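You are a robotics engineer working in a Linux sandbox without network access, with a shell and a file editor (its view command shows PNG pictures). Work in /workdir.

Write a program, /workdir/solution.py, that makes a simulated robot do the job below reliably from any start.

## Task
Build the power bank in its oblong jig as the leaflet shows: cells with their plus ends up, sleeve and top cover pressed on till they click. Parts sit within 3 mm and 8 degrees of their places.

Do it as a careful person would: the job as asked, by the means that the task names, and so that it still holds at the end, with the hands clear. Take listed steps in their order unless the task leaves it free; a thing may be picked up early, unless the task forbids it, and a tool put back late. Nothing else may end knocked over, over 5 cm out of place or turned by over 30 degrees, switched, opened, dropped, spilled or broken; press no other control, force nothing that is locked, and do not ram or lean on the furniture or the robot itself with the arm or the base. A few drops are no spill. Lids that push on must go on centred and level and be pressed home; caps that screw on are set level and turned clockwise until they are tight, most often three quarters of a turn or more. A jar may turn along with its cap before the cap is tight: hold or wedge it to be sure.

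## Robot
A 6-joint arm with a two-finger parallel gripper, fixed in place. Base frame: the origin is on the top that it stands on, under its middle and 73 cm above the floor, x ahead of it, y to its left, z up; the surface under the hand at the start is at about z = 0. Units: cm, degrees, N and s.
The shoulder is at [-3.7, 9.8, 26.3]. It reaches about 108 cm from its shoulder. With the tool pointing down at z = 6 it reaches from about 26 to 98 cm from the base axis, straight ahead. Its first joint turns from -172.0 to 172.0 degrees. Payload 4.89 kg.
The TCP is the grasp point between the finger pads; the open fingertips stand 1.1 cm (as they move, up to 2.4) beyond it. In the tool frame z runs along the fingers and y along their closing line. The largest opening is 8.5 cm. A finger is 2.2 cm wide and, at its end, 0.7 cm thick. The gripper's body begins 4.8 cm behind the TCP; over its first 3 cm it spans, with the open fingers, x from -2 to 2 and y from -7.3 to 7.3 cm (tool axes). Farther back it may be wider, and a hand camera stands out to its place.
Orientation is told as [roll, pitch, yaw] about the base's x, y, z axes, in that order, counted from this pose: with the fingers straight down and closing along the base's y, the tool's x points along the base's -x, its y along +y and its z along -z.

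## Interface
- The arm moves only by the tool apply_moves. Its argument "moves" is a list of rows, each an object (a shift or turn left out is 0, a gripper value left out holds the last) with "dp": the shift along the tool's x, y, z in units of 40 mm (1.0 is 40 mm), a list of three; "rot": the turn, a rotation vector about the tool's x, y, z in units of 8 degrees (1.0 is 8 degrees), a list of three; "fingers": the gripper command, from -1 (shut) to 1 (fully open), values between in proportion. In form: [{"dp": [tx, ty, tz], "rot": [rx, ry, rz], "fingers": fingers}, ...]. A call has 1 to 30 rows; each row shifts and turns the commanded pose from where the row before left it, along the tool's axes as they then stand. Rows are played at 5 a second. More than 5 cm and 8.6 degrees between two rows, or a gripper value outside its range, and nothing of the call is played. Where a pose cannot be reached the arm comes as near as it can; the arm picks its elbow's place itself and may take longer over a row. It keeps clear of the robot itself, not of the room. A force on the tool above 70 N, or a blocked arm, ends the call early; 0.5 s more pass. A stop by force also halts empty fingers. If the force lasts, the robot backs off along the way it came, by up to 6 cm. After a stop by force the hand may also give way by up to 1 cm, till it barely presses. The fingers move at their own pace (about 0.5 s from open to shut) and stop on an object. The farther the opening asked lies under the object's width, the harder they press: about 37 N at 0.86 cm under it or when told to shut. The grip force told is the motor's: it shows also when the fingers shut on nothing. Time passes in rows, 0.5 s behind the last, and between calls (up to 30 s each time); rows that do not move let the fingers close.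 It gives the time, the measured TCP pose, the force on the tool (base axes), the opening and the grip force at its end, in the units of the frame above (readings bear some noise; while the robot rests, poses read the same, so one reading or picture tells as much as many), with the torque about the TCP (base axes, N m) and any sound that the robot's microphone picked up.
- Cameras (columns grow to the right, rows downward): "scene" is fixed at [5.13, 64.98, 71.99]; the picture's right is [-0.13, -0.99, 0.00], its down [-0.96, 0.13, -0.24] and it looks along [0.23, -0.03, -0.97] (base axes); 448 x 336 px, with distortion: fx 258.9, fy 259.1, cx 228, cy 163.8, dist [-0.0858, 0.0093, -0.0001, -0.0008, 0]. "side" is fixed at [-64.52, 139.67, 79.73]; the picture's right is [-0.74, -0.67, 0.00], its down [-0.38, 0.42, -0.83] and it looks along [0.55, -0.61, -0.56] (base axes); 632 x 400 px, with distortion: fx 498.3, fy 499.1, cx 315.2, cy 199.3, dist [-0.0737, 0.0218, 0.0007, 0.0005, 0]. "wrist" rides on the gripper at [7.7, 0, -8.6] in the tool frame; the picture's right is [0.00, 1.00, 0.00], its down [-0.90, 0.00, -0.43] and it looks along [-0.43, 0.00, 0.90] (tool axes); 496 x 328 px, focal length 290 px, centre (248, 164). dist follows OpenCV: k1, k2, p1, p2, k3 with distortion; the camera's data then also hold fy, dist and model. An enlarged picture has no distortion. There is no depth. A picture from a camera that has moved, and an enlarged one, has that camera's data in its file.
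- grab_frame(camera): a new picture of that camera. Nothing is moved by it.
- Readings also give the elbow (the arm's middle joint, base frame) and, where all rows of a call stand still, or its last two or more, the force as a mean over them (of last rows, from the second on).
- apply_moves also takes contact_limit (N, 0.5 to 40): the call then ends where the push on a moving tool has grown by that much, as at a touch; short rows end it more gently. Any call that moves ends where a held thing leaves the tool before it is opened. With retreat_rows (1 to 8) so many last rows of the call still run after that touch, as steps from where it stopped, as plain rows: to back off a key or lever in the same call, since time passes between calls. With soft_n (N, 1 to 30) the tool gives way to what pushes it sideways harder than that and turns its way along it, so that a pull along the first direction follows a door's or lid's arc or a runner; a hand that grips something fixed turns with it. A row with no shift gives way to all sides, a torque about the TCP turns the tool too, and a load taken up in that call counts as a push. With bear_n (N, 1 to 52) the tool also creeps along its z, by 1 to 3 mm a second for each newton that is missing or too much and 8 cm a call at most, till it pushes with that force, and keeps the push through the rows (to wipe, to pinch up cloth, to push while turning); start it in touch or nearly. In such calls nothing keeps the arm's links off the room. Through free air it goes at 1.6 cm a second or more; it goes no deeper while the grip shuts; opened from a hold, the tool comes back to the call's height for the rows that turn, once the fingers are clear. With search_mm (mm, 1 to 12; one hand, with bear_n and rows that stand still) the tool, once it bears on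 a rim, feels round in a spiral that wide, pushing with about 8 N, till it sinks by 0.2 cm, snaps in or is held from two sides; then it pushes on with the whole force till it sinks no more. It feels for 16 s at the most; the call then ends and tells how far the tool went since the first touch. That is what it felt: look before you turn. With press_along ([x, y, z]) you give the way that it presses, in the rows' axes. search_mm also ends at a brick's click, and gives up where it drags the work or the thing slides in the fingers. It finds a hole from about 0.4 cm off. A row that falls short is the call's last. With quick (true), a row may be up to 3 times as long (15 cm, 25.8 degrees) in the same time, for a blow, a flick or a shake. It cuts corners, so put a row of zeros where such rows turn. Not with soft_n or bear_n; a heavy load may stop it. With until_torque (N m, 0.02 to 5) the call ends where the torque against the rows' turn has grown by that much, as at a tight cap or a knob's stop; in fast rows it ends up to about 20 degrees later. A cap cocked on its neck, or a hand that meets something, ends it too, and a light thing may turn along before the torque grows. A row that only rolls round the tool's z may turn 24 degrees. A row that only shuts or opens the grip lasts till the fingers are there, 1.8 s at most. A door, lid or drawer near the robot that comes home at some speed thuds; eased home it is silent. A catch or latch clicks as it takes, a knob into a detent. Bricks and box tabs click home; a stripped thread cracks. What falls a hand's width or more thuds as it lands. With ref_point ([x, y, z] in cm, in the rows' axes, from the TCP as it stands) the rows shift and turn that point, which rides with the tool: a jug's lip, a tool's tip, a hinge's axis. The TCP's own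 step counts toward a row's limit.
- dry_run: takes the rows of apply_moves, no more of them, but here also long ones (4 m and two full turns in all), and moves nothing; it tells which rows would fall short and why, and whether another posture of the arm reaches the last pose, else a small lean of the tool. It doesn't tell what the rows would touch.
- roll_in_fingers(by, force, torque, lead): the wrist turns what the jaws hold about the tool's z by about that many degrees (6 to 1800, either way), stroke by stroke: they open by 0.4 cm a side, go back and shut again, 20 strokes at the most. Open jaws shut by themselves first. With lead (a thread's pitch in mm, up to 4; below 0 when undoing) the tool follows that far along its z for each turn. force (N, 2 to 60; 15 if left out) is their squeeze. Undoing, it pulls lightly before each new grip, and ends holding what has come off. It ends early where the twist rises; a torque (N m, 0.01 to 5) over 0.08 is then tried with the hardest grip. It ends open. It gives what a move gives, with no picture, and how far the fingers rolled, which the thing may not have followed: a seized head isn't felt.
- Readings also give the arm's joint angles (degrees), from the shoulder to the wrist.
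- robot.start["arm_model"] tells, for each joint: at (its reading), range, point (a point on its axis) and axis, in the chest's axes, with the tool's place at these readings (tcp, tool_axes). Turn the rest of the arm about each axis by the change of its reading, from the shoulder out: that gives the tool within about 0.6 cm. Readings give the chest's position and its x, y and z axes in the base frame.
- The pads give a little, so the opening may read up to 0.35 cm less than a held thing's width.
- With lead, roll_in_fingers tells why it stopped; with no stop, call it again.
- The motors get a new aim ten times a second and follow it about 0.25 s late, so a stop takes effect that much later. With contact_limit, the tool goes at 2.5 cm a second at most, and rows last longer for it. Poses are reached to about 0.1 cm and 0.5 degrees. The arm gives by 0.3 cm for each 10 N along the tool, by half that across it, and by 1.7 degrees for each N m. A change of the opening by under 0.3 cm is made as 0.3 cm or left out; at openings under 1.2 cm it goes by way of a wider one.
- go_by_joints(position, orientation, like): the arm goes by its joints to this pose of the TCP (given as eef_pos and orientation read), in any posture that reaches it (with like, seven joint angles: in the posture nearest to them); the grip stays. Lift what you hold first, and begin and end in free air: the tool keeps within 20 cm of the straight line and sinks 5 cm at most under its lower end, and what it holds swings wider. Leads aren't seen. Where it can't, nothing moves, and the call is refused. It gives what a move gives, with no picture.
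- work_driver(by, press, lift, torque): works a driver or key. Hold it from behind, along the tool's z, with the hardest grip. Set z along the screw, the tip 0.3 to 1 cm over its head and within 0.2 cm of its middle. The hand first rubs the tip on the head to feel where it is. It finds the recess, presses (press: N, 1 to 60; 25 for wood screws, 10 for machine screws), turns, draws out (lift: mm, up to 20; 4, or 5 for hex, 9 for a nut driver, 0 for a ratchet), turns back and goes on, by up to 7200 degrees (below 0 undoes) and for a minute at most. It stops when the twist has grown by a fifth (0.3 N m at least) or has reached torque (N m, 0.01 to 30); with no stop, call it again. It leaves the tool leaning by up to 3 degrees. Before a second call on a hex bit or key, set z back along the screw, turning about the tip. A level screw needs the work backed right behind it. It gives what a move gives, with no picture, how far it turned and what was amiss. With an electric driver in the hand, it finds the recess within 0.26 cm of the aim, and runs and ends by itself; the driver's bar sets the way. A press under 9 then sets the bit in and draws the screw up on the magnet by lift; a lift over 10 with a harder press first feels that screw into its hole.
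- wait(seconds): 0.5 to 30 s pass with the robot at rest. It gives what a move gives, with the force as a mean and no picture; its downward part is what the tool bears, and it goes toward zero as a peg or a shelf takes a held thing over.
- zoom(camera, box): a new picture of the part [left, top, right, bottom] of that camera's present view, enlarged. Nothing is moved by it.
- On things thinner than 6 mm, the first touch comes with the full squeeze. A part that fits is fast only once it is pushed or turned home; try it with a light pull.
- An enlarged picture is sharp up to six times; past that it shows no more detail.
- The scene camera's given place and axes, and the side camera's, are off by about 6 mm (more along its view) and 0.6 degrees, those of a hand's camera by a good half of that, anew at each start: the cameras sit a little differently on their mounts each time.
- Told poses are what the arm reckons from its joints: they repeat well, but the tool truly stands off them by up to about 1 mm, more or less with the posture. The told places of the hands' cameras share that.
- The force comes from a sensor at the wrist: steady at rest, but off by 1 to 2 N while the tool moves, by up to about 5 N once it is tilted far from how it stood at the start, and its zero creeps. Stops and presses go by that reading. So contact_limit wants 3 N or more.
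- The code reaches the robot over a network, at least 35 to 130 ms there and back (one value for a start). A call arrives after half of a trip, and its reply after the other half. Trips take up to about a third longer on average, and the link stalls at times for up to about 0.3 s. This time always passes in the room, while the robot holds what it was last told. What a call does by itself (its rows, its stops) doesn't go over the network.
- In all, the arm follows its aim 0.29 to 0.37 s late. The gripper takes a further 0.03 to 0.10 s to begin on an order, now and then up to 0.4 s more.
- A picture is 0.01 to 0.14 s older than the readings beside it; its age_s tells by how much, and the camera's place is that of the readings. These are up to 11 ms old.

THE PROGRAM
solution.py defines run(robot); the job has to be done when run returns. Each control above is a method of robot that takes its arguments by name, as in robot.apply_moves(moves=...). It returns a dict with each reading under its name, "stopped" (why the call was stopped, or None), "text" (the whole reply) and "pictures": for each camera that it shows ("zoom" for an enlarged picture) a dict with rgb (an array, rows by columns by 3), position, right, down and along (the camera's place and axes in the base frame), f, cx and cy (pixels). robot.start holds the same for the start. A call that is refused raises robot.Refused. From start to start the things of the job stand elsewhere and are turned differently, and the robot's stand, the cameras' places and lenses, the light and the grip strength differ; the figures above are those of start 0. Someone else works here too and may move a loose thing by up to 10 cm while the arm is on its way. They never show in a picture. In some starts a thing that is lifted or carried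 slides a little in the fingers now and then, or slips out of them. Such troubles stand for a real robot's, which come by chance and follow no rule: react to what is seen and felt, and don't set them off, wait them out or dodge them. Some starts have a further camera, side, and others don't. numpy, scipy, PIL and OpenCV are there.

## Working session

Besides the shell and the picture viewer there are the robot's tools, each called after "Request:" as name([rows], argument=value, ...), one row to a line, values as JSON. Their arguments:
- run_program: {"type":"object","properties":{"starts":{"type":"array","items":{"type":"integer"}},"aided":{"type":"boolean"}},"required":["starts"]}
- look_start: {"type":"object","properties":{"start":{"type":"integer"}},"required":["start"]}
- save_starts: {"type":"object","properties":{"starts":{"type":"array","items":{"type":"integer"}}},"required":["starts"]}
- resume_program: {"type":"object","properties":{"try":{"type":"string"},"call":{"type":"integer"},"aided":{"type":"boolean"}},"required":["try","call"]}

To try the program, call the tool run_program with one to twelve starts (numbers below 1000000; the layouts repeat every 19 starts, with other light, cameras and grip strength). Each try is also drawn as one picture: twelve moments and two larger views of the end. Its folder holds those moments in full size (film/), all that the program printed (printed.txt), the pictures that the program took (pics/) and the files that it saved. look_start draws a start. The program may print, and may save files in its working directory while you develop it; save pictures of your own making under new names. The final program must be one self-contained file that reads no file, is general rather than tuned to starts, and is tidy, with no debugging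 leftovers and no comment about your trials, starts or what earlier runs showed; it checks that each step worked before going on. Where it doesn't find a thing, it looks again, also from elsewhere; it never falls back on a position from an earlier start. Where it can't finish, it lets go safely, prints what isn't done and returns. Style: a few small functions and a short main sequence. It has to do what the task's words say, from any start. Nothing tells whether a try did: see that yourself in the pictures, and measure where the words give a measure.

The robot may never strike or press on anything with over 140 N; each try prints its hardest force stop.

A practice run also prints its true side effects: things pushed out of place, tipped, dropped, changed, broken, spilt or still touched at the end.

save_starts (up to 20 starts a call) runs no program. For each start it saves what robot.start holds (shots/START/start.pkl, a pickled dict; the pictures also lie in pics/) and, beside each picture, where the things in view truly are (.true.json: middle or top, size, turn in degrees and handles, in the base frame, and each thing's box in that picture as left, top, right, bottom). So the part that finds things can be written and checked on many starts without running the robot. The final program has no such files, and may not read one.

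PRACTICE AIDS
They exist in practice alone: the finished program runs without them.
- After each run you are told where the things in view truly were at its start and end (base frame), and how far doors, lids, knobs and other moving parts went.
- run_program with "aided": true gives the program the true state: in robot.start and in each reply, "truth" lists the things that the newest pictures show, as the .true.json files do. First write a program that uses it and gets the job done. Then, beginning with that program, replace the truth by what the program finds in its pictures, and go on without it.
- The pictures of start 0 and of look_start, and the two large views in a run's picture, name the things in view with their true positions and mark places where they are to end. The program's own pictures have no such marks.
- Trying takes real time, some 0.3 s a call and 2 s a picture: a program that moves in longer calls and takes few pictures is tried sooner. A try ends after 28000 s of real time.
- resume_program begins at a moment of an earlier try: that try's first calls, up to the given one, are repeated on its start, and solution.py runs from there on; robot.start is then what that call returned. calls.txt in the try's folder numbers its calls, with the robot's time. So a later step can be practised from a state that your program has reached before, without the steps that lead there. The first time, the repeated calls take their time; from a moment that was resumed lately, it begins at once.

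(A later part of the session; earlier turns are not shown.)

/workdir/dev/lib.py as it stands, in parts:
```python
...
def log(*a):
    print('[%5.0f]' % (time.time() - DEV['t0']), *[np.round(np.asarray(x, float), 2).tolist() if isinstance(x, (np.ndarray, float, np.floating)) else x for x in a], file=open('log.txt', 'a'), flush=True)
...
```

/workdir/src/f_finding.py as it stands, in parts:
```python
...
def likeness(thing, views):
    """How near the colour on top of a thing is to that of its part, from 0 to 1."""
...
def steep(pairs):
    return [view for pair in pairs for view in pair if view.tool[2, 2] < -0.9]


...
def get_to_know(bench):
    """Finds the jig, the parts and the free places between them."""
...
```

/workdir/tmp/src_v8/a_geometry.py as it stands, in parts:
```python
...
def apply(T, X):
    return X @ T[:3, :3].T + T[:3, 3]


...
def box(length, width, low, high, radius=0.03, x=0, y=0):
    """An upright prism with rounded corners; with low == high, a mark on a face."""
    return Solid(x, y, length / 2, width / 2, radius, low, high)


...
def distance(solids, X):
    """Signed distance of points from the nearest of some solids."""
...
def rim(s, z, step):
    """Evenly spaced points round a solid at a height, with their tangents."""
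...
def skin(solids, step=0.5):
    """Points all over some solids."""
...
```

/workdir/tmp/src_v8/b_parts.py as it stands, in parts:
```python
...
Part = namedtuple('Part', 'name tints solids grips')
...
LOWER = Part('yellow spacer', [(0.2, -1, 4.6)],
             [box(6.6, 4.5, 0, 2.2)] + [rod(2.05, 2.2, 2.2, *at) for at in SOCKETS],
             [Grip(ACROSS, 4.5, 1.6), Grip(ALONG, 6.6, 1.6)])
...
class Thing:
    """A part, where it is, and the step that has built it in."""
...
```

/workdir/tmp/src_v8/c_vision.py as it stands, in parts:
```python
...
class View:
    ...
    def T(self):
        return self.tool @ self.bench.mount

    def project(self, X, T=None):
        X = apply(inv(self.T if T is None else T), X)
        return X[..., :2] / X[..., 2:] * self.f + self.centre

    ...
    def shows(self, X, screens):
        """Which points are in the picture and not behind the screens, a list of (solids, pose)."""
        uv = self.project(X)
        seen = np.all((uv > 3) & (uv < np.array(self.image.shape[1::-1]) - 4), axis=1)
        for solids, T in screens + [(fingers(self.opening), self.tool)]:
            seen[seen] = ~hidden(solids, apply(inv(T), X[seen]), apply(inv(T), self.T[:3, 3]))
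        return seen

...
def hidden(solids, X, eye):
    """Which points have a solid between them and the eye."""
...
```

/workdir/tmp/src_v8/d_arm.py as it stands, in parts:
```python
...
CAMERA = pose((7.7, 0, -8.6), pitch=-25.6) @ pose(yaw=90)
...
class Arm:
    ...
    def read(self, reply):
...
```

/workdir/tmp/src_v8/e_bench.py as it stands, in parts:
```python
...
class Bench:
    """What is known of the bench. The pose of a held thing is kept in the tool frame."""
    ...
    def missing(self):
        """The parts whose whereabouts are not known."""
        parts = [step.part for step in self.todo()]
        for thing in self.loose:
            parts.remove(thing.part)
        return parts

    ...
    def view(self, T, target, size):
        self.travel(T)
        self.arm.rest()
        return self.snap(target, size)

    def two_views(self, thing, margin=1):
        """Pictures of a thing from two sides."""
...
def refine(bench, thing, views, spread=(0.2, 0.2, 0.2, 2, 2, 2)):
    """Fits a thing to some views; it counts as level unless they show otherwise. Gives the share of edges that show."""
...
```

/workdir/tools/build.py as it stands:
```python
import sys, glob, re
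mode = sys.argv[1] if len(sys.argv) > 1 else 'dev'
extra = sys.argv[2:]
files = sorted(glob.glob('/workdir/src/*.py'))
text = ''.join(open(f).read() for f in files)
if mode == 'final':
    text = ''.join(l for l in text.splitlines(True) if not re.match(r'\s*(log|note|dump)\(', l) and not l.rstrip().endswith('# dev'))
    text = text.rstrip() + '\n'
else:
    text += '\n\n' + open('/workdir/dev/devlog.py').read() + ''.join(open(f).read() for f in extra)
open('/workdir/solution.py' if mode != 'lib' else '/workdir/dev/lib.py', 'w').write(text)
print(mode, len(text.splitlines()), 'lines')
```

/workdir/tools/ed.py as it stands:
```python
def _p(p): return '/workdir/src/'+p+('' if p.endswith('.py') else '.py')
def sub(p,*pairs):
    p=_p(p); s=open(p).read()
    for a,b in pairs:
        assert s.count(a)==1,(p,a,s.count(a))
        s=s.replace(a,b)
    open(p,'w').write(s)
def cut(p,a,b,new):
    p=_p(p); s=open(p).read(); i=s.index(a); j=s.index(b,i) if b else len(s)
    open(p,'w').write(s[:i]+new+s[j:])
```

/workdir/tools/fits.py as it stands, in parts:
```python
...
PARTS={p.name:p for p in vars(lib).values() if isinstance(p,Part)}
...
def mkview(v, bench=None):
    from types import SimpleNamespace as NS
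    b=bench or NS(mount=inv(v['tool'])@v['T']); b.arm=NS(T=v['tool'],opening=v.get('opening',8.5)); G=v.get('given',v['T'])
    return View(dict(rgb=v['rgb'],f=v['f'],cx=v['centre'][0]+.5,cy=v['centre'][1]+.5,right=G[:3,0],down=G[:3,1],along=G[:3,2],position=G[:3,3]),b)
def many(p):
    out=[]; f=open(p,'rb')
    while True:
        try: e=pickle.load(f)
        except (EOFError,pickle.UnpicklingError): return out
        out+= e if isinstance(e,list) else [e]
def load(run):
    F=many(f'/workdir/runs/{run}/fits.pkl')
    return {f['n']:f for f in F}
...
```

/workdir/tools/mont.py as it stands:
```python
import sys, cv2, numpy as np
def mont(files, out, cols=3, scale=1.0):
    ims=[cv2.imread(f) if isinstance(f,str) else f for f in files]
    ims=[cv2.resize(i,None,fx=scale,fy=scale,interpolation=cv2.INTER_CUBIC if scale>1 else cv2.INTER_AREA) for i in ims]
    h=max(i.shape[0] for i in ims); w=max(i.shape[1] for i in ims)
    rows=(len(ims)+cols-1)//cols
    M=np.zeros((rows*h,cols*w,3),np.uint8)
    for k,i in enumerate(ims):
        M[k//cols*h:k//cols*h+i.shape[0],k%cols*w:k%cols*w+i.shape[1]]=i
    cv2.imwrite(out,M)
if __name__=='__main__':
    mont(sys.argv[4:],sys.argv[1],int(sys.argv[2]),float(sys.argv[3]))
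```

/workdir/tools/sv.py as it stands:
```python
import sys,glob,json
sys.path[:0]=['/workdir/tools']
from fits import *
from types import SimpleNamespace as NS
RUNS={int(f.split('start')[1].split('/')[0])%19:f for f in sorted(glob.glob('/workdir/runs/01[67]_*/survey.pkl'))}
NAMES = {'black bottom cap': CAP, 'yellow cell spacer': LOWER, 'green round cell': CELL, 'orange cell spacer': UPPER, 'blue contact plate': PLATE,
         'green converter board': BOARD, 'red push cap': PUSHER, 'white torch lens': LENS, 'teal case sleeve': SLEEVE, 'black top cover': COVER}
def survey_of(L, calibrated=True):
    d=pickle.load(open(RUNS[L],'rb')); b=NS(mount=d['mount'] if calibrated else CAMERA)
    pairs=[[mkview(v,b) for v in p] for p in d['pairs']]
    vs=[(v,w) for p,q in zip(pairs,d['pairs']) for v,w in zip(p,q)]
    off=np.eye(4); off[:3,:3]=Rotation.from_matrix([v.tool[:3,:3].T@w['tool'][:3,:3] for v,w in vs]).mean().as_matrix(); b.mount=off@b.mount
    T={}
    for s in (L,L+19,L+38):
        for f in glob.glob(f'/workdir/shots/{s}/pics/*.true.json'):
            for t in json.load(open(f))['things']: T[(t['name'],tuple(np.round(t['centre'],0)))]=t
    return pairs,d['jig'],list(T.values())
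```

```bash
cd /workdir && cp tmp/solution_v8_final.py solution.py; grep -v "scan" runs/033_start93/log.txt | cut -c1-140 | grep -E "found|admit|missing|yellow|clumps|stray"; cat tmp/mock.py | head -40; ls runs/*/surveys.pkl | wc -l
```

```text
[  113]   found sleeve 0.81 [101.09, 26.02, 2.7, 175.0, 0.0, 90.0]
[  113]   found bottom cap 0.69 [66.45, -3.7, 0.0, 100.0, 0.0, 0.0]
[  114]   found cell 0.66 [77.45, 27.9, 0.0, 0.0, 0.0, 0.0]
[  115]   found cell 0.65 [71.65, 26.5, 0.0, 0.0, 0.0, 0.0]
[  116]   found push cap 0.65 [54.45, 25.5, 0.0, 0.0, 0.0, 0.0]
[  116]   found cell 0.61 [65.45, 3.9, 0.0, 0.0, 0.0, 0.0]
[  117]   found contact plate 0.58 [101.25, -2.5, 1.0, 0.0, 0.0, 0.0]
[  118]   found cell 0.58 [66.45, 25.9, 0.0, 0.0, 0.0, 0.0]
[  119]   found cell 0.57 [59.45, 3.5, 0.0, 0.0, 0.0, 0.0]
[  120]   found cell 0.56 [57.85, 8.1, 0.0, 0.0, 0.0, 0.0]
[  121]   found top cover 0.56 [90.65, 24.7, 0.0, 95.0, 0.0, 0.0]
[  122]   found lens 0.54 [88.45, 5.9, 0.0, 0.0, 0.0, 0.0]
[  123]   found board 0.49 [93.25, 17.9, 1.0, 115.0, 0.0, 0.0]
[  124]   found orange spacer 0.47 [91.25, -3.3, 0.0, 0.0, 0.0, 0.0]
[  126]   found yellow spacer 0.34 [81.45, 1.1, 0.0, 125.0, 0.0, 0.0]
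[  128] fit024 refine yellow spacer [81.36, 1.06, -0.2, 122.39, 0.0, 0.0] sup 0.77 d [0.01, 0.09, -0.2, 0.0, 0.0, -2.61]
[  138] fit025 refine yellow spacer [81.38, 0.95, 0.03, 122.29, -0.0, -0.0] sup 0.74 d [-0.1, 0.04, 0.23, -0.0, -0.0, -0.1]
[  139] fit026 refine yellow spacer [81.38, 0.95, 0.03, 122.26, -0.0, -0.0] sup 0.73 d [-0.0, 0.0, 0.0, -0.0, 0.0, -0.02]
[  139]   admit yellow spacer 0.57 [81.38, 0.95, 0.03, 122.26, -0.0, -0.0]
[  147] missing ['yellow spacer']
[  232] missing ['yellow spacer']
[  232]   clumps [(61, [101.6, 31.3, 6.1]), (13, [84.0, 15.1, 1.6]), (8, [97.2, -2.3, 1.0]), (14, [100.6, 25.7, 6.1]), (5, [90.1, 18.4, 1.4]
[  278]   search yellow spacer 229 [(79, np.float64(0.75), 57), (77, np.float64(0.81), 58), (73, np.float64(0.78), 58), (69, np.float64(0.77
[  278]   stray yellow spacer 0.01 [102.79, 29.73, 4.78, 104.71, -30.37, 51.33]
[  360]   search yellow spacer 229 [(0, np.float64(0.17), 8), (0, np.float64(0.26), 7), (0, np.float64(0.25), 8), (0, np.float64(0.59), 97),
[  360]   stray yellow spacer 0.02 [84.74, 15.36, -0.36, 1.24, 6.28, 4.7]
[  431]   search yellow spacer 229 [(0, np.float64(0.31), 5), (0, np.float64(0.33), 25), (0, np.float64(0.31), 6), (0, np.float64(0.35), 21)
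[  431]   stray yellow spacer 0.02 [97.92, -1.78, -0.24, -7.8, -1.71, 4.2]
[  506]   search yellow spacer 229 [(95, np.float64(0.72), 57), (67, np.float64(0.86), 174), (56, np.float64(0.83), 170), (51, np.float64(0.
[  506]   stray yellow spacer 0.02 [102.57, 28.19, 4.8, 99.01, -23.3, 53.4]
[  508]   found yellow spacer 0.33 [81.45, 1.1, 0.0, 125.0, 0.0, 0.0]
[  510] fit041 refine yellow spacer [81.36, 1.05, -0.19, 122.26, 0.0, 0.0] sup 0.77 d [0.0, 0.1, -0.19, 0.0, 0.0, -2.74]
[  519] fit042 refine yellow spacer [81.37, 0.96, -0.02, 122.26, -0.0, -0.0] sup 0.82 d [-0.08, 0.04, 0.17, -0.0, -0.0, 0.0]
[  520] fit043 refine yellow spacer [81.37, 0.96, -0.02, 122.27, -0.0, -0.0] sup 0.82 d [-0.0, 0.0, 0.0, 0.0, -0.0, 0.0]
[  520]   admit yellow spacer 0.63 [81.37, 0.96, -0.02, 122.27, -0.0, -0.0]
[  520] missing ['yellow spacer']
import sys,time,os; sys.path[:0]=['/workdir/tools']
from sv import *
os.chdir('/workdir/tmp')
def bench_of(L):
    d=pickle.load(open(f'/workdir/tmp/stock{L}.pkl','rb'))
    b=Bench.__new__(Bench); b.stack=[Thing(JIG,d['J'])]; b.furniture=d['furniture']; b.doubted=[]; b.tried=[]; b.held=None; b.mount=CAMERA
    b.loose=[Thing(PARTS[n],T) for n,T in d['loose']]
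    for t in b.loose:
        u=min((u for u in d['truth'] if NAMES.get(u['name']) is t.part),key=lambda u:norm(t.middle()-u['centre']))
        sh=np.array(u['centre'])-t.middle()
        if norm(sh)>1: 
            t.T=pose(sh*[1,1,0])@t.T; b.furniture=b.furniture[distance(t.part.solids, apply(inv(t.T), b.furniture)) > 1.3]
        if t.part is not BOARD or abs(t.T[2,2])>.999:
            t.T=pose(t.middle()*[1,1,0]+UP*(t.part is PLATE))@t.resting(squared(t.T))
    jig=b.stack[0]
    tall = apply(inv(jig.T), b.furniture[b.furniture[:, 2] > 14])
    if np.median(tall[:, 1]) < 0: jig.T = jig.T @ pose(yaw=180)
    corners = np.concatenate([jig.points()] + [thing.middle()[None] for thing in b.loose])
    sides = ConvexHull(corners[:, :2]).equations
    grid = apply(jig.T, np.mgrid[-40:41:2, -24:25:2, 0:1].reshape(3, -1).T) * [1, 1, 0]
    b.spots = [at for at in grid if (sides @ [*at[:2], 1]).max() < -1 and 40 < norm((at - SHOULDER)[:2]) < 85]
    b.locate=lambda t: True; b.travel=lambda T: EV.append(('drag',round(angle(T[:3,2],-UP)),0)); b.arm=NS(grip=lambda o:0,line=lambda *a,**k:1,aim=np.eye(4),T=np.eye(4),force=0)
    return b
EV=[]
def m_pick(b,t,g):
    b.loose.remove(t); b.held=t; EV.append((t.part.name,round(angle((t.T@g.T)[:3,2],-UP)),round(b.room().gap(t.T@g.T,min(OPEN,g.width+LEEWAY)),2)))
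def m_lower(b,goal,h,f):
    t=b.held; t.T=goal; tilt=angle(goal[:3,2],UP); EV[-1]+=('moved',round(tilt))
    if 1<tilt<89: t.T=pose(t.middle()*[1,1,0])@t.resting(squared(t.T) if tilt>60 and t.part is LOWER else pose(yaw=heading(goal[:3,0])))
def m_let(b):
    t=b.held; b.loose.append(t); b.held=None; return t
lib.bring=lib.check_caps=lambda *a:0; lib.pick=m_pick; lib.lower=m_lower; lib.let_go=m_let; lib.log=lambda *a:None
if __name__=='__main__':
  for L in map(int,sys.argv[1:]):
    b=bench_of(L); EV.clear(); t0=time.time(); fails=[]
    for step in LEAFLET:
        try:
            goal=fetch(b,step); t=b.held; b.held=None
            pass
        except Trouble as e:
46
```

```bash
cd /workdir && cat tools/sv.py; cp solution.py tmp/keep.py; python3 tools/build.py lib; ls runs/*/fits.pkl | wc -l; du -sh runs/028_start60/fits.pkl runs/028_start60/surveys.pkl; ls -d runs/02[4-8]* runs/033* | tr '\n' ' '
```

```text
import sys,glob,json
sys.path[:0]=['/workdir/tools']
from fits import *
from types import SimpleNamespace as NS
RUNS={int(f.split('start')[1].split('/')[0])%19:f for f in sorted(glob.glob('/workdir/runs/01[67]_*/survey.pkl'))}
NAMES = {'black bottom cap': CAP, 'yellow cell spacer': LOWER, 'green round cell': CELL, 'orange cell spacer': UPPER, 'blue contact plate': PLATE,
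         'green converter board': BOARD, 'red push cap': PUSHER, 'white torch lens': LENS, 'teal case sleeve': SLEEVE, 'black top cover': COVER}
def survey_of(L, calibrated=True):
    d=pickle.load(open(RUNS[L],'rb')); b=NS(mount=d['mount'] if calibrated else CAMERA)
    pairs=[[mkview(v,b) for v in p] for p in d['pairs']]
    vs=[(v,w) for p,q in zip(pairs,d['pairs']) for v,w in zip(p,q)]
    off=np.eye(4); off[:3,:3]=Rotation.from_matrix([v.tool[:3,:3].T@w['tool'][:3,:3] for v,w in vs]).mean().as_matrix(); b.mount=off@b.mount
    T={}
    for s in (L,L+19,L+38):
        for f in glob.glob(f'/workdir/shots/{s}/pics/*.true.json'):
            for t in json.load(open(f))['things']: T[(t['name'],tuple(np.round(t['centre'],0)))]=t
    return pairs,d['jig'],list(T.values())
lib 1419 lines
70
68M	runs/028_start60/fits.pkl
90M	runs/028_start60/surveys.pkl
runs/024_start14 runs/024_start16 runs/024_start18 runs/024_start21 runs/024_start9 runs/025_start16 runs/026_start26 runs/026_start35 runs/026_start38 runs/026_start39 runs/026_start44 runs/027_start40 runs/027_start41 runs/027_start48 runs/027_start53 runs/027_start54 runs/027_start55 runs/028_start60 runs/028_start65 runs/028_start67 runs/028_start69 runs/028_start72 runs/028_start74 runs/033_start93 
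```

```bash
cd /workdir && sed -n 1,25p tools/fits.py; cat > tools/tints.py <<'EOF'
"""Tints and supports of the things in all logged close-up fits."""
import sys, glob, pickle
sys.path[:0] = ['/workdir/tools']
from sv import *
def tint(thing, views):
    solids, middle = thing.part.solids, thing.middle()
    X = thing.skin[~hidden(solids, thing.skin + 0.05 * thing.T[2, :3], thing.centre + 1000 * thing.T[2, :3])]
    X = apply(thing.T, X[distance(solids, X + 0.05 * thing.T[2, :3]) > 0.03])
    tints = [view.tints(middle + (X - middle) * [0.8, 0.8, 1], []) for view in views]
    tints = [np.median(t, axis=0) for t in tints if len(t) > 0.9 * max(map(len, tints))]
    return np.median(tints, axis=0) if tints else None
out = []
for f in sorted(glob.glob('/workdir/runs/*/fits.pkl')):
    with open(f, 'rb') as h:
        while True:
            try: e = pickle.load(h)
            except Exception: break
            if e['tag'] != 'refine' or len(e['views']) != 2: continue
            try:
                views = [mkview(v, NS(mount=inv(v['tool']) @ v['T'])) for v in e['views']]
                t = Thing(PARTS[e['part']], e['T'])
                c = tint(t, views)
            except Exception as x:
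                continue
            if c is not None: out.append((f.split('/')[-2], e['n'], e['part'], e['support'], c, likeness(t, views), t.middle(), t.T[2, 2]))
pickle.dump(out, open('/workdir/tmp/tints.pkl', 'wb')); print(len(out))
EOF
timeout 560 python3 tools/tints.py
```

```text
import sys, pickle, numpy as np, cv2
sys.path[:0]=['/workdir/dev','/workdir/tools']
import lib
from lib import *
from mont import mont
PARTS={p.name:p for p in vars(lib).values() if isinstance(p,Part)}
def scr(L): return [([Solid(*s) for s in S],P) for S,P in L]
def mkview(v, bench=None):
    from types import SimpleNamespace as NS
    b=bench or NS(mount=inv(v['tool'])@v['T']); b.arm=NS(T=v['tool'],opening=v.get('opening',8.5)); G=v.get('given',v['T'])
    return View(dict(rgb=v['rgb'],f=v['f'],cx=v['centre'][0]+.5,cy=v['centre'][1]+.5,right=G[:3,0],down=G[:3,1],along=G[:3,2],position=G[:3,3]),b)
def many(p):
    out=[]; f=open(p,'rb')
    while True:
        try: e=pickle.load(f)
        except (EOFError,pickle.UnpicklingError): return out
        out+= e if isinstance(e,list) else [e]
def load(run):
    F=many(f'/workdir/runs/{run}/fits.pkl')
    return {f['n']:f for f in F}
def raw(v): return (255*(v['rgb'][:,:,::-1]/255.)**.75).astype(np.uint8)
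if __name__=='__main__':
    F=load(sys.argv[1]); ims=[]
    for n in sys.argv[2:]:
        f=F[int(n)]Traceback (most recent call last):
  File "/workdir/tools/tints.py", line 18, in <module>
    if e['tag'] != 'refine' or len(e['views']) != 2: continue
       ~^^^^^^^
TypeError: list indices must be integers or slices, not str
```

```bash
cd /workdir && python3 - <<'EOF'
s = open('tools/tints.py').read()
a = s.index("    with open(f, 'rb') as h:"); b = s.index("            if e['tag']")
s = s[:a] + "    if True:\n        for e in many(f):\n" + s[b:]
open('tools/tints.py', 'w').write(s)
EOF
timeout 570 python3 tools/tints.py
```

```text
2079
```

```bash
cd /workdir && cat > tmp/t1.py <<'EOF'
import sys; sys.path[:0] = ['/workdir/tools']
from sv import *
out = pickle.load(open('/workdir/tmp/tints.pkl', 'rb'))
np.set_printoptions(precision=2, suppress=True, linewidth=200)
for name, part in PARTS.items():
    rows = [r for r in out if r[2] == name and r[3] > 0.68 and r[7] > 0.95]
    if not rows: continue
    C = np.array([r[4] for r in rows]); L = np.array([r[5] for r in rows]); S = np.array([r[3] for r in rows])
    print(name, len(rows), 'tints', part.tints)
    print('   pct 2/10/50/90/98', *np.percentile(C, [2, 10, 50, 90, 98], axis=0))
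    print('   like', np.percentile(L, [0, 2, 10, 50]), 'sup', np.percentile(S, [2, 10, 50]), 'score', np.percentile(S * L ** .5, [0, 2, 10, 25, 50]))
for r in out:
    if r[0].startswith('033'): print(r[1:6])
EOF
python3 tmp/t1.py
```

```text
bottom cap 104 tints [(0, 0, 4.3)]
   pct 2/10/50/90/98 [-0.05 -0.06  3.89] [-0.03 -0.05  4.03] [ 0.01 -0.    4.28] [0.07 0.04 4.5 ] [0.08 0.06 4.75]
   like [0.65 0.74 0.84 0.97] sup [0.74 0.8  0.93] score [0.68 0.72 0.77 0.84 0.9 ]
yellow spacer 118 tints [(0.2, -1, 4.6)]
   pct 2/10/50/90/98 [ 0.12 -1.21  4.29] [ 0.15 -1.15  4.35] [ 0.2  -1.04  4.55] [ 0.27 -0.93  4.8 ] [ 0.29 -0.86  5.19]
   like [0.59 0.6  0.81 0.94] sup [0.77 0.88 0.94] score [0.56 0.63 0.83 0.87 0.91]
cell 561 tints [(-0.05, -0.1, 5.3), (-0.7, -0.35, 4.9)]
   pct 2/10/50/90/98 [-0.05 -0.12  4.92] [-0.03 -0.09  5.07] [ 0.   -0.05  5.3 ] [ 0.06 -0.    5.52] [0.09 0.02 5.61]
   like [0.62 0.8  0.87 0.95] sup [0.79 0.89 0.96] score [0.68 0.74 0.84 0.9  0.93]
orange spacer 97 tints [(0.48, -0.54, 5), (0.54, -0.42, 4.45)]
   pct 2/10/50/90/98 [ 0.35 -0.59  4.44] [ 0.46 -0.55  4.59] [ 0.54 -0.47  4.89] [ 0.61 -0.4   5.1 ] [ 0.64 -0.35  5.25]
   like [0.65 0.82 0.86 0.93] sup [0.92 0.95 0.98] score [0.78 0.8  0.89 0.92 0.94]
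contact plate 114 tints [(-0.17, 0.35, 4.85)]
   pct 2/10/50/90/98 [-0.29 -0.19  4.35] [-0.26  0.3   4.48] [-0.2   0.38  4.73] [-0.14  0.44  5.  ] [-0.13  0.48  5.18]
   like [0.17 0.25 0.8  0.94] sup [0.7  0.92 0.99] score [0.29 0.35 0.86 0.92 0.95]
board 127 tints [(-0.17, -0.2, 4.6), (-0.38, -0.28, 4.1)]
   pct 2/10/50/90/98 [-0.21 -0.26  4.11] [-0.18 -0.22  4.27] [-0.12 -0.18  4.53] [-0.07 -0.12  4.76] [-0.01 -0.1   4.91]
   like [0.75 0.76 0.83 0.95] sup [0.82 0.9  0.94] score [0.68 0.77 0.84 0.88 0.91]
lens 186 tints [(0, 0, 5.45)]
   pct 2/10/50/90/98 [-0.03 -0.12  4.97] [-0.01 -0.09  5.16] [ 0.02 -0.04  5.43] [ 0.07 -0.    5.57] [0.09 0.02 5.62]
   like [0.66 0.74 0.86 0.97] sup [0.75 0.85 0.93] score [0.62 0.7  0.81 0.86 0.91]
push cap 183 tints [(0.78, -0.08, 4.8)]
   pct 2/10/50/90/98 [ 0.66 -0.13  4.32] [ 0.7  -0.1   4.46] [ 0.81 -0.06  4.72] [ 0.89 -0.01  4.95] [0.95 0.01 5.11]
   like [0.66 0.72 0.83 0.95] sup [0.76 0.85 0.92] score [0.64 0.71 0.78 0.85 0.89]
sleeve 78 tints [(-0.85, 0.03, 4.7), (-0.35, -0.09, 4.15)]
   pct 2/10/50/90/98 [-0.62 -0.2   3.75] [-0.57 -0.16  3.83] [-0.32 -0.09  4.12] [-0.11  0.03  4.32] [-0.07  0.05  4.46]
   like [0.61 0.66 0.72 0.82] sup [0.81 0.83 0.9 ] score [0.7  0.71 0.74 0.77 0.8 ]
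top cover 105 tints [(0, 0, 4.45)]
   pct 2/10/50/90/98 [-0.13 -0.15  3.98] [-0.06 -0.08  4.18] [-0.   -0.    4.44] [0.06 0.05 4.68] [0.08 0.07 4.88]
   like [0.66 0.76 0.84 0.96] sup [0.7  0.79 0.97] score [0.58 0.64 0.74 0.89 0.94]
(25, 'yellow spacer', np.float64(0.7369093231162197), array([ 0.12, -0.91,  5.2 ]), np.float64(0.600097581741012))
(26, 'yellow spacer', np.float64(0.7270408163265306), array([ 0.11, -0.91,  5.21]), np.float64(0.5954372694478963))
(42, 'yellow spacer', np.float64(0.8219832735961768), array([ 0.12, -0.87,  5.19]), np.float64(0.588583697089773))
(43, 'yellow spacer', np.float64(0.8219832735961768), array([ 0.12, -0.87,  5.19]), np.float64(0.589830748238527))
```

```bash
cd /workdir && cat > tmp/t2.py <<'EOF'
import sys; sys.path[:0] = ['/workdir/tools']
from sv import *
out = [r for r in pickle.load(open('/workdir/tmp/tints.pkl', 'rb')) if r[3] > 0.68 and r[7] > 0.95 and r[5] > 0.5]
np.set_printoptions(precision=2, suppress=True, linewidth=200)
med = {n: np.median([r[4] for r in out if r[2] == n], axis=0) for n in PARTS if n != 'jig'}
res = []
for run in sorted({r[0] for r in out}):
    f = f'/workdir/runs/{run}/surveys.pkl'
    rows = [r for r in out if r[0] == run]
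    off = np.median([r[4] - med[r[2]] for r in rows], axis=0)
    try:
        e = pickle.load(open(f, 'rb'))
        b = NS(mount=CAMERA); pairs = [[mkview(v, b) for v in p] for p in e['pairs']]
    except Exception as x:
        continue
    J = e['stack'][0][1]
    ring = apply(J, rim(box(18, 16, 0, 0), 0, 1)[0])
    mat = np.median(np.concatenate([v.tints(ring, []) for v in steep(pairs)]), axis=0)
    jig = np.median(np.concatenate([v.tints(apply(J, rim(box(10, 8, 0, 0), 1, 1)[0]), []) for v in steep(pairs)]), axis=0)
    res.append((run, len(rows), off, mat, jig))
    print(run, len(rows), off, 'mat', mat, 'jig', jig, flush=True)
pickle.dump((res, med), open('/workdir/tmp/light.pkl', 'wb'))
O, M, G = (np.array([r[k] for r in res if r[1] > 10]) for k in (2, 3, 4))
print('std off', O.std(0), 'off-mat', (O - M).std(0), 'off-jig', (O - G).std(0), 'mat mean', M.mean(0), (M - O).mean(0))
EOF
timeout 570 python3 tmp/t2.py
```

```text
024_start14 51 [ 0.07 -0.05  0.03] mat [ 0.03 -0.04  5.06] jig [ 0.   -0.01  5.63]
024_start16 29 [ 0.   -0.05  0.27] mat [-0.04 -0.03  5.28] jig [0.   0.   5.63]
024_start18 53 [ 0.02 -0.04  0.01] mat [-0.03 -0.04  5.02] jig [ 0.   -0.01  5.63]
024_start21 46 [ 0.04 -0.04 -0.08] mat [-0.02 -0.04  4.93] jig [ 0.04 -0.04  5.55]
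024_start9 49 [-0.02  0.01  0.02] mat [-0.08  0.02  5.09] jig [-0.    0.    5.62]
026_start26 54 [-0.01  0.07  0.05] mat [-0.07  0.09  5.08] jig [-0.01  0.02  5.59]
026_start35 54 [ 0.01 -0.    0.04] mat [-0.03  0.    4.93] jig [ 0.  -0.   5.6]
026_start38 42 [ 0.   -0.01  0.16] mat [-0.05  0.01  5.23] jig [0.   0.   5.63]
026_start39 48 [ 0.02 -0.01 -0.01] mat [-0.03 -0.    4.96] jig [ 0.01 -0.01  5.59]
026_start44 43 [ 0.03 -0.04 -0.06] mat [-0.02 -0.03  4.87] jig [ 0.03 -0.04  5.51]
027_start40 39 [ 0.01  0.   -0.14] mat [-0.05  0.01  4.87] jig [ 0.01 -0.02  5.5 ]
027_start41 48 [ 0.08 -0.07 -0.14] mat [ 0.03 -0.07  4.92] jig [ 0.07 -0.03  5.53]
027_start48 45 [-0.   -0.01  0.  ] mat [-0.05  0.    4.89] jig [-0.01 -0.    5.55]
027_start53 39 [ 0.01 -0.    0.03] mat [-0.04  0.01  5.1 ] jig [ 0.01 -0.01  5.59]
027_start54 40 [ 0.05 -0.04  0.06] mat [ 0.01 -0.03  5.08] jig [ 0.   -0.    5.63]
027_start55 46 [-0.01 -0.   -0.44] mat [-0.06  0.01  4.58] jig [-0.   -0.    5.17]
028_start60 41 [ 0.02  0.   -0.14] mat [-0.04  0.01  4.93] jig [ 0.01 -0.01  5.59]
028_start65 44 [-0.    0.04 -0.27] mat [-0.06  0.05  4.76] jig [-0.01  0.02  5.44]
028_start67 39 [-0.01  0.06 -0.14] mat [-0.07  0.08  4.85] jig [-0.02  0.05  5.5 ]
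028_start69 41 [ 0.06 -0.03 -0.32] mat [ 0.01 -0.02  4.64] jig [ 0.06 -0.05  5.31]
028_start72 47 [-0.   -0.02  0.22] mat [-0.04 -0.02  5.23] jig [-0.01  0.    5.62]
028_start74 44 [ 0.   -0.    0.02] mat [-0.06  0.01  5.04] jig [-0.   -0.    5.63]
033_start93 4 [-0.08  0.15  0.64] mat [-0.07  0.01  5.13] jig [ 0.   -0.01  5.58]
std off [0.03 0.03 0.16] off-mat [0.01 0.   0.05] off-jig [0.02 0.02 0.08] mat mean [-0.04 -0.    4.97] [-0.05  0.01  5.01]
```

```bash
cd /workdir && cat > tmp/t3.py <<'EOF'
import sys; sys.path[:0] = ['/workdir/tools']
from sv import *
np.set_printoptions(precision=2, suppress=True, linewidth=200)
F = load('033_start93')
e = pickle.load(open('/workdir/runs/033_start93/surveys.pkl', 'rb'))
b = NS(mount=e['mount']); pairs = [[mkview(v, b) for v in p] for p in e['pairs']]
t = Thing(LOWER, F[26]['T'])
ims = [cv2.resize(v['rgb'][:, :, ::-1].astype(np.uint8), (372, 246)) for n in (26, 43) for v in F[n]['views']]
for n in (26, 43):
    for v in F[n]['views']:
        V = mkview(v)
        print('close', np.median(V.tints(apply(t.T, rim(box(9, 7, 0, 0), 0, 1)[0]), []), axis=0), 'like', likeness(t, [V]))
crops = []
for p, q in zip(pairs, e['pairs']):
    for V, v in zip(p, q):
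        uv = V.project(t.middle())
        if V.shows(t.middle()[None], [])[0] and 70 < uv[0] < 920 and 70 < uv[1] < 580:
            x, y = map(int, uv)
            crops.append(cv2.resize(v['rgb'][y - 62:y + 62, x - 62:x + 62, ::-1].clip(0, 255).astype(np.uint8), (186, 186)))
            print('survey', V.tool[2, 2].round(2), np.median(V.tints(apply(t.T, rim(box(9, 7, 0, 0), 0, 1)[0]), []), axis=0), 'like', likeness(t, [V]))
crops = (crops + [np.zeros((186, 186, 3), np.uint8)] * 8)[:8]
cv2.imwrite('/workdir/tmp/a.png', np.vstack([np.hstack(ims), np.hstack(crops)]))
EOF
python3 tmp/t3.py
```

```text
close [-0.05 -0.    5.48] like 0.5585000421871167
close [-0.05  0.    5.52] like 0.6083440545821074
close [-0.05  0.    5.46] like 0.6130222098271829
close [-0.06 -0.    5.54] like 0.5574828936266739
survey -0.99 [-0.06  0.    5.23] like 0.3904925101278581
survey -0.99 [-0.06 -0.    5.14] like 0.29051464858188586
survey -0.98 [-0.06 -0.    5.23] like 0.5008412878229845
survey -0.98 [-0.06  0.    5.17] like 0.5341506261161525
survey -0.98 [-0.06 -0.    5.12] like 0.4173534231920529
survey -0.98 [-0.06  0.    5.18] like 0.636335264198282
```

View /workdir/tmp/a.png

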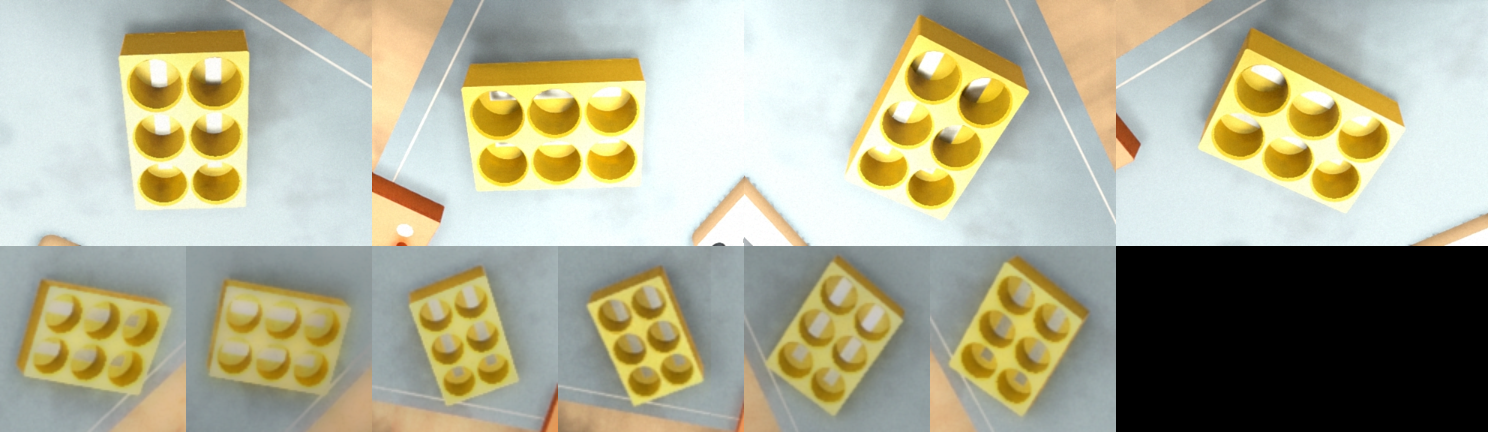

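Request:
save_starts(starts=[200,201,202,203,204,205,206,207,208,209,210,211,212,213,214,215,216,217,218,93])

```text
shots/200: start.pkl, pics/000_scene.true.json, pics/000_wrist.true.json, pics/000_side.true.json
shots/201: start.pkl, pics/000_scene.true.json, pics/000_wrist.true.json, pics/000_side.true.json
shots/202: start.pkl, pics/000_scene.true.json, pics/000_wrist.true.json, pics/000_side.true.json
shots/203: start.pkl, pics/000_scene.true.json, pics/000_wrist.true.json, pics/000_side.true.json
shots/204: start.pkl, pics/000_scene.true.json, pics/000_wrist.true.json, pics/000_side.true.json
shots/205: start.pkl, pics/000_scene.true.json, pics/000_wrist.true.json, pics/000_side.true.json
shots/206: start.pkl, pics/000_scene.true.json, pics/000_wrist.true.json, pics/000_side.true.json
shots/207: start.pkl, pics/000_scene.true.json, pics/000_wrist.true.json, pics/000_side.true.json
shots/208: start.pkl, pics/000_scene.true.json, pics/000_wrist.true.json, pics/000_side.true.json
shots/209: start.pkl, pics/000_scene.true.json, pics/000_wrist.true.json, pics/000_side.true.json
shots/210: start.pkl, pics/000_scene.true.json, pics/000_wrist.true.json, pics/000_side.true.json
shots/211: start.pkl, pics/000_scene.true.json, pics/000_wrist.true.json, pics/000_side.true.json
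shots/212: start.pkl, pics/000_scene.true.json, pics/000_wrist.true.json, pics/000_side.true.json
shots/213: start.pkl, pics/000_scene.true.json, pics/000_wrist.true.json, pics/000_side.true.json
shots/214: start.pkl, pics/000_scene.true.json, pics/000_wrist.true.json, pics/000_side.true.json
shots/215: start.pkl, pics/000_scene.true.json, pics/000_wrist.true.json, pics/000_side.true.json
shots/216: start.pkl, pics/000_scene.true.json, pics/000_wrist.true.json, pics/000_side.true.json
shots/217: start.pkl, pics/000_scene.true.json, pics/000_wrist.true.json, pics/000_side.true.json
shots/218: start.pkl, pics/000_scene.true.json, pics/000_wrist.true.json, pics/000_side.true.json
shots/93: start.pkl, pics/000_scene.true.json, pics/000_wrist.true.json, pics/000_side.true.json
```

Request:
save_starts(starts=[219,220,221,222,223,224,225,226,227,228,229,230,231,232,233,234,235,236,237,81])

```text
shots/219: start.pkl, pics/000_scene.true.json, pics/000_wrist.true.json, pics/000_side.true.json
shots/220: start.pkl, pics/000_scene.true.json, pics/000_wrist.true.json, pics/000_side.true.json
shots/221: start.pkl, pics/000_scene.true.json, pics/000_wrist.true.json, pics/000_side.true.json
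shots/222: start.pkl, pics/000_scene.true.json, pics/000_wrist.true.json, pics/000_side.true.json
shots/223: start.pkl, pics/000_scene.true.json, pics/000_wrist.true.json, pics/000_side.true.json
shots/224: start.pkl, pics/000_scene.true.json, pics/000_wrist.true.json, pics/000_side.true.json
shots/225: start.pkl, pics/000_scene.true.json, pics/000_wrist.true.json, pics/000_side.true.json
shots/226: start.pkl, pics/000_scene.true.json, pics/000_wrist.true.json, pics/000_side.true.json
shots/227: start.pkl, pics/000_scene.true.json, pics/000_wrist.true.json, pics/000_side.true.json
shots/228: start.pkl, pics/000_scene.true.json, pics/000_wrist.true.json, pics/000_side.true.json
shots/229: start.pkl, pics/000_scene.true.json, pics/000_wrist.true.json, pics/000_side.true.json
shots/230: start.pkl, pics/000_scene.true.json, pics/000_wrist.true.json, pics/000_side.true.json
shots/231: start.pkl, pics/000_scene.true.json, pics/000_wrist.true.json, pics/000_side.true.json
shots/232: start.pkl, pics/000_scene.true.json, pics/000_wrist.true.json, pics/000_side.true.json
shots/233: start.pkl, pics/000_scene.true.json, pics/000_wrist.true.json, pics/000_side.true.json
shots/234: start.pkl, pics/000_scene.true.json, pics/000_wrist.true.json, pics/000_side.true.json
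shots/235: start.pkl, pics/000_scene.true.json, pics/000_wrist.true.json, pics/000_side.true.json
shots/236: start.pkl, pics/000_scene.true.json, pics/000_wrist.true.json, pics/000_side.true.json
shots/237: start.pkl, pics/000_scene.true.json, pics/000_wrist.true.json, pics/000_side.true.json
shots/81: start.pkl, pics/000_scene.true.json, pics/000_wrist.true.json, pics/000_side.true.json
```

```bash
cd /workdir && python3 - <<'EOF'
import cv2, numpy as np, glob, os
rows = {}
for s in list(range(57)) + list(range(200, 238)) + [93, 81]:
    v = []
    for cam in ('wrist', 'scene', 'side'):
        f = f'shots/{s}/pics/000_{cam}.png'
        v.append(np.log(cv2.imread(f).astype(float) + 25).mean() if os.path.exists(f) else np.nan)
    rows[s] = np.array(v)
dev = {s: v - np.nanmedian([w for t, w in rows.items() if t % 19 == s % 19], axis=0) for s, v in rows.items()}
order = sorted(dev, key=lambda s: dev[s][0])
for s in order[:8] + order[-12:] + [93, 81, 55, 16]: print(s, s % 19, dev[s].round(2))
EOF
```

```text
220 11 [-0.48 -0.    0.  ]
230 2 [-0.4   0.    0.02]
217 8 [-0.39  0.   -0.06]
29 10 [-0.34 -0.02 -0.07]
40 2 [-0.3   0.15 -0.06]
5 5 [-0.29 -0.03  0.01]
237 9 [-0.28 -0.05 -0.03]
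33 14 [-0.27  0.   -0.02]
22 3 [0.29 0.1  0.14]
18 18 [ 0.29  0.   -0.07]
1 1 [0.32 0.03 0.26]
204 14 [0.33 0.18 0.05]
52 14 [0.34 0.32 0.01]
233 5 [0.34 0.04 0.05]
207 17 [ 0.38  0.   -0.01]
51 13 [ 0.4  -0.08  0.  ]
26 7 [0.41 0.13 0.01]
214 5 [0.44 0.04 0.21]
203 13 [0.61 0.   0.11]
205 15 [0.62 0.33 0.19]
93 17 [-0.16  0.12 -0.02]
81 5 [-0.24 -0.   -0.09]
55 17 [ 0.03 -0.05  0.05]
16 16 [0.   0.   0.07]
```

```bash
cd /workdir && python3 - <<'EOF'
import sys; sys.path.insert(0, 'tools')
from ed import sub
sub('b_parts', ("LOWER = Part('yellow spacer', [(0.2, -1, 4.6)],", "LOWER = Part('yellow spacer', [(0.2, -1, 4.6), (0.1, -0.75, 5.2)],"))
EOF
cat > dev/exp8.py <<'EOF'


def tint(thing, views):
    solids, middle = thing.part.solids, thing.middle()
    X = thing.skin[~hidden(solids, thing.skin + 0.05 * thing.T[2, :3], thing.centre + 1000 * thing.T[2, :3])]
    X = apply(thing.T, X[distance(solids, X + 0.05 * thing.T[2, :3]) > 0.03])
    tints = [view.tints(middle + (X - middle) * [0.8, 0.8, 1], []) for view in views]
    tints = [np.median(t, axis=0) for t in tints if len(t) > 0.9 * max(map(len, tints))]
    return np.median(tints, axis=0) if tints else np.zeros(3)


def run(robot):
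    bench = Bench(robot)
    kept = []
    globals()['keep'] = lambda bench, pairs: kept.append(pairs)
    get_to_know(bench)
    log('missing', [p.name for p in bench.missing()])
    seen = set()
    for thing in list(bench.loose):
        if thing.part.name in seen: continue
        seen.add(thing.part.name)
        with suppress(Trouble):
            views = bench.two_views(thing)
            s = max(refine(bench, thing, views) for _ in range(2))
            far = steep(kept[0])
            log('TINT', thing.part.name, '| sup', s, 'like', likeness(thing, views), tint(thing, views), '| far', likeness(thing, far), tint(thing, far))
EOF
python3 tools/build.py dev dev/exp8.py
```

```text
dev 1445 lines
```

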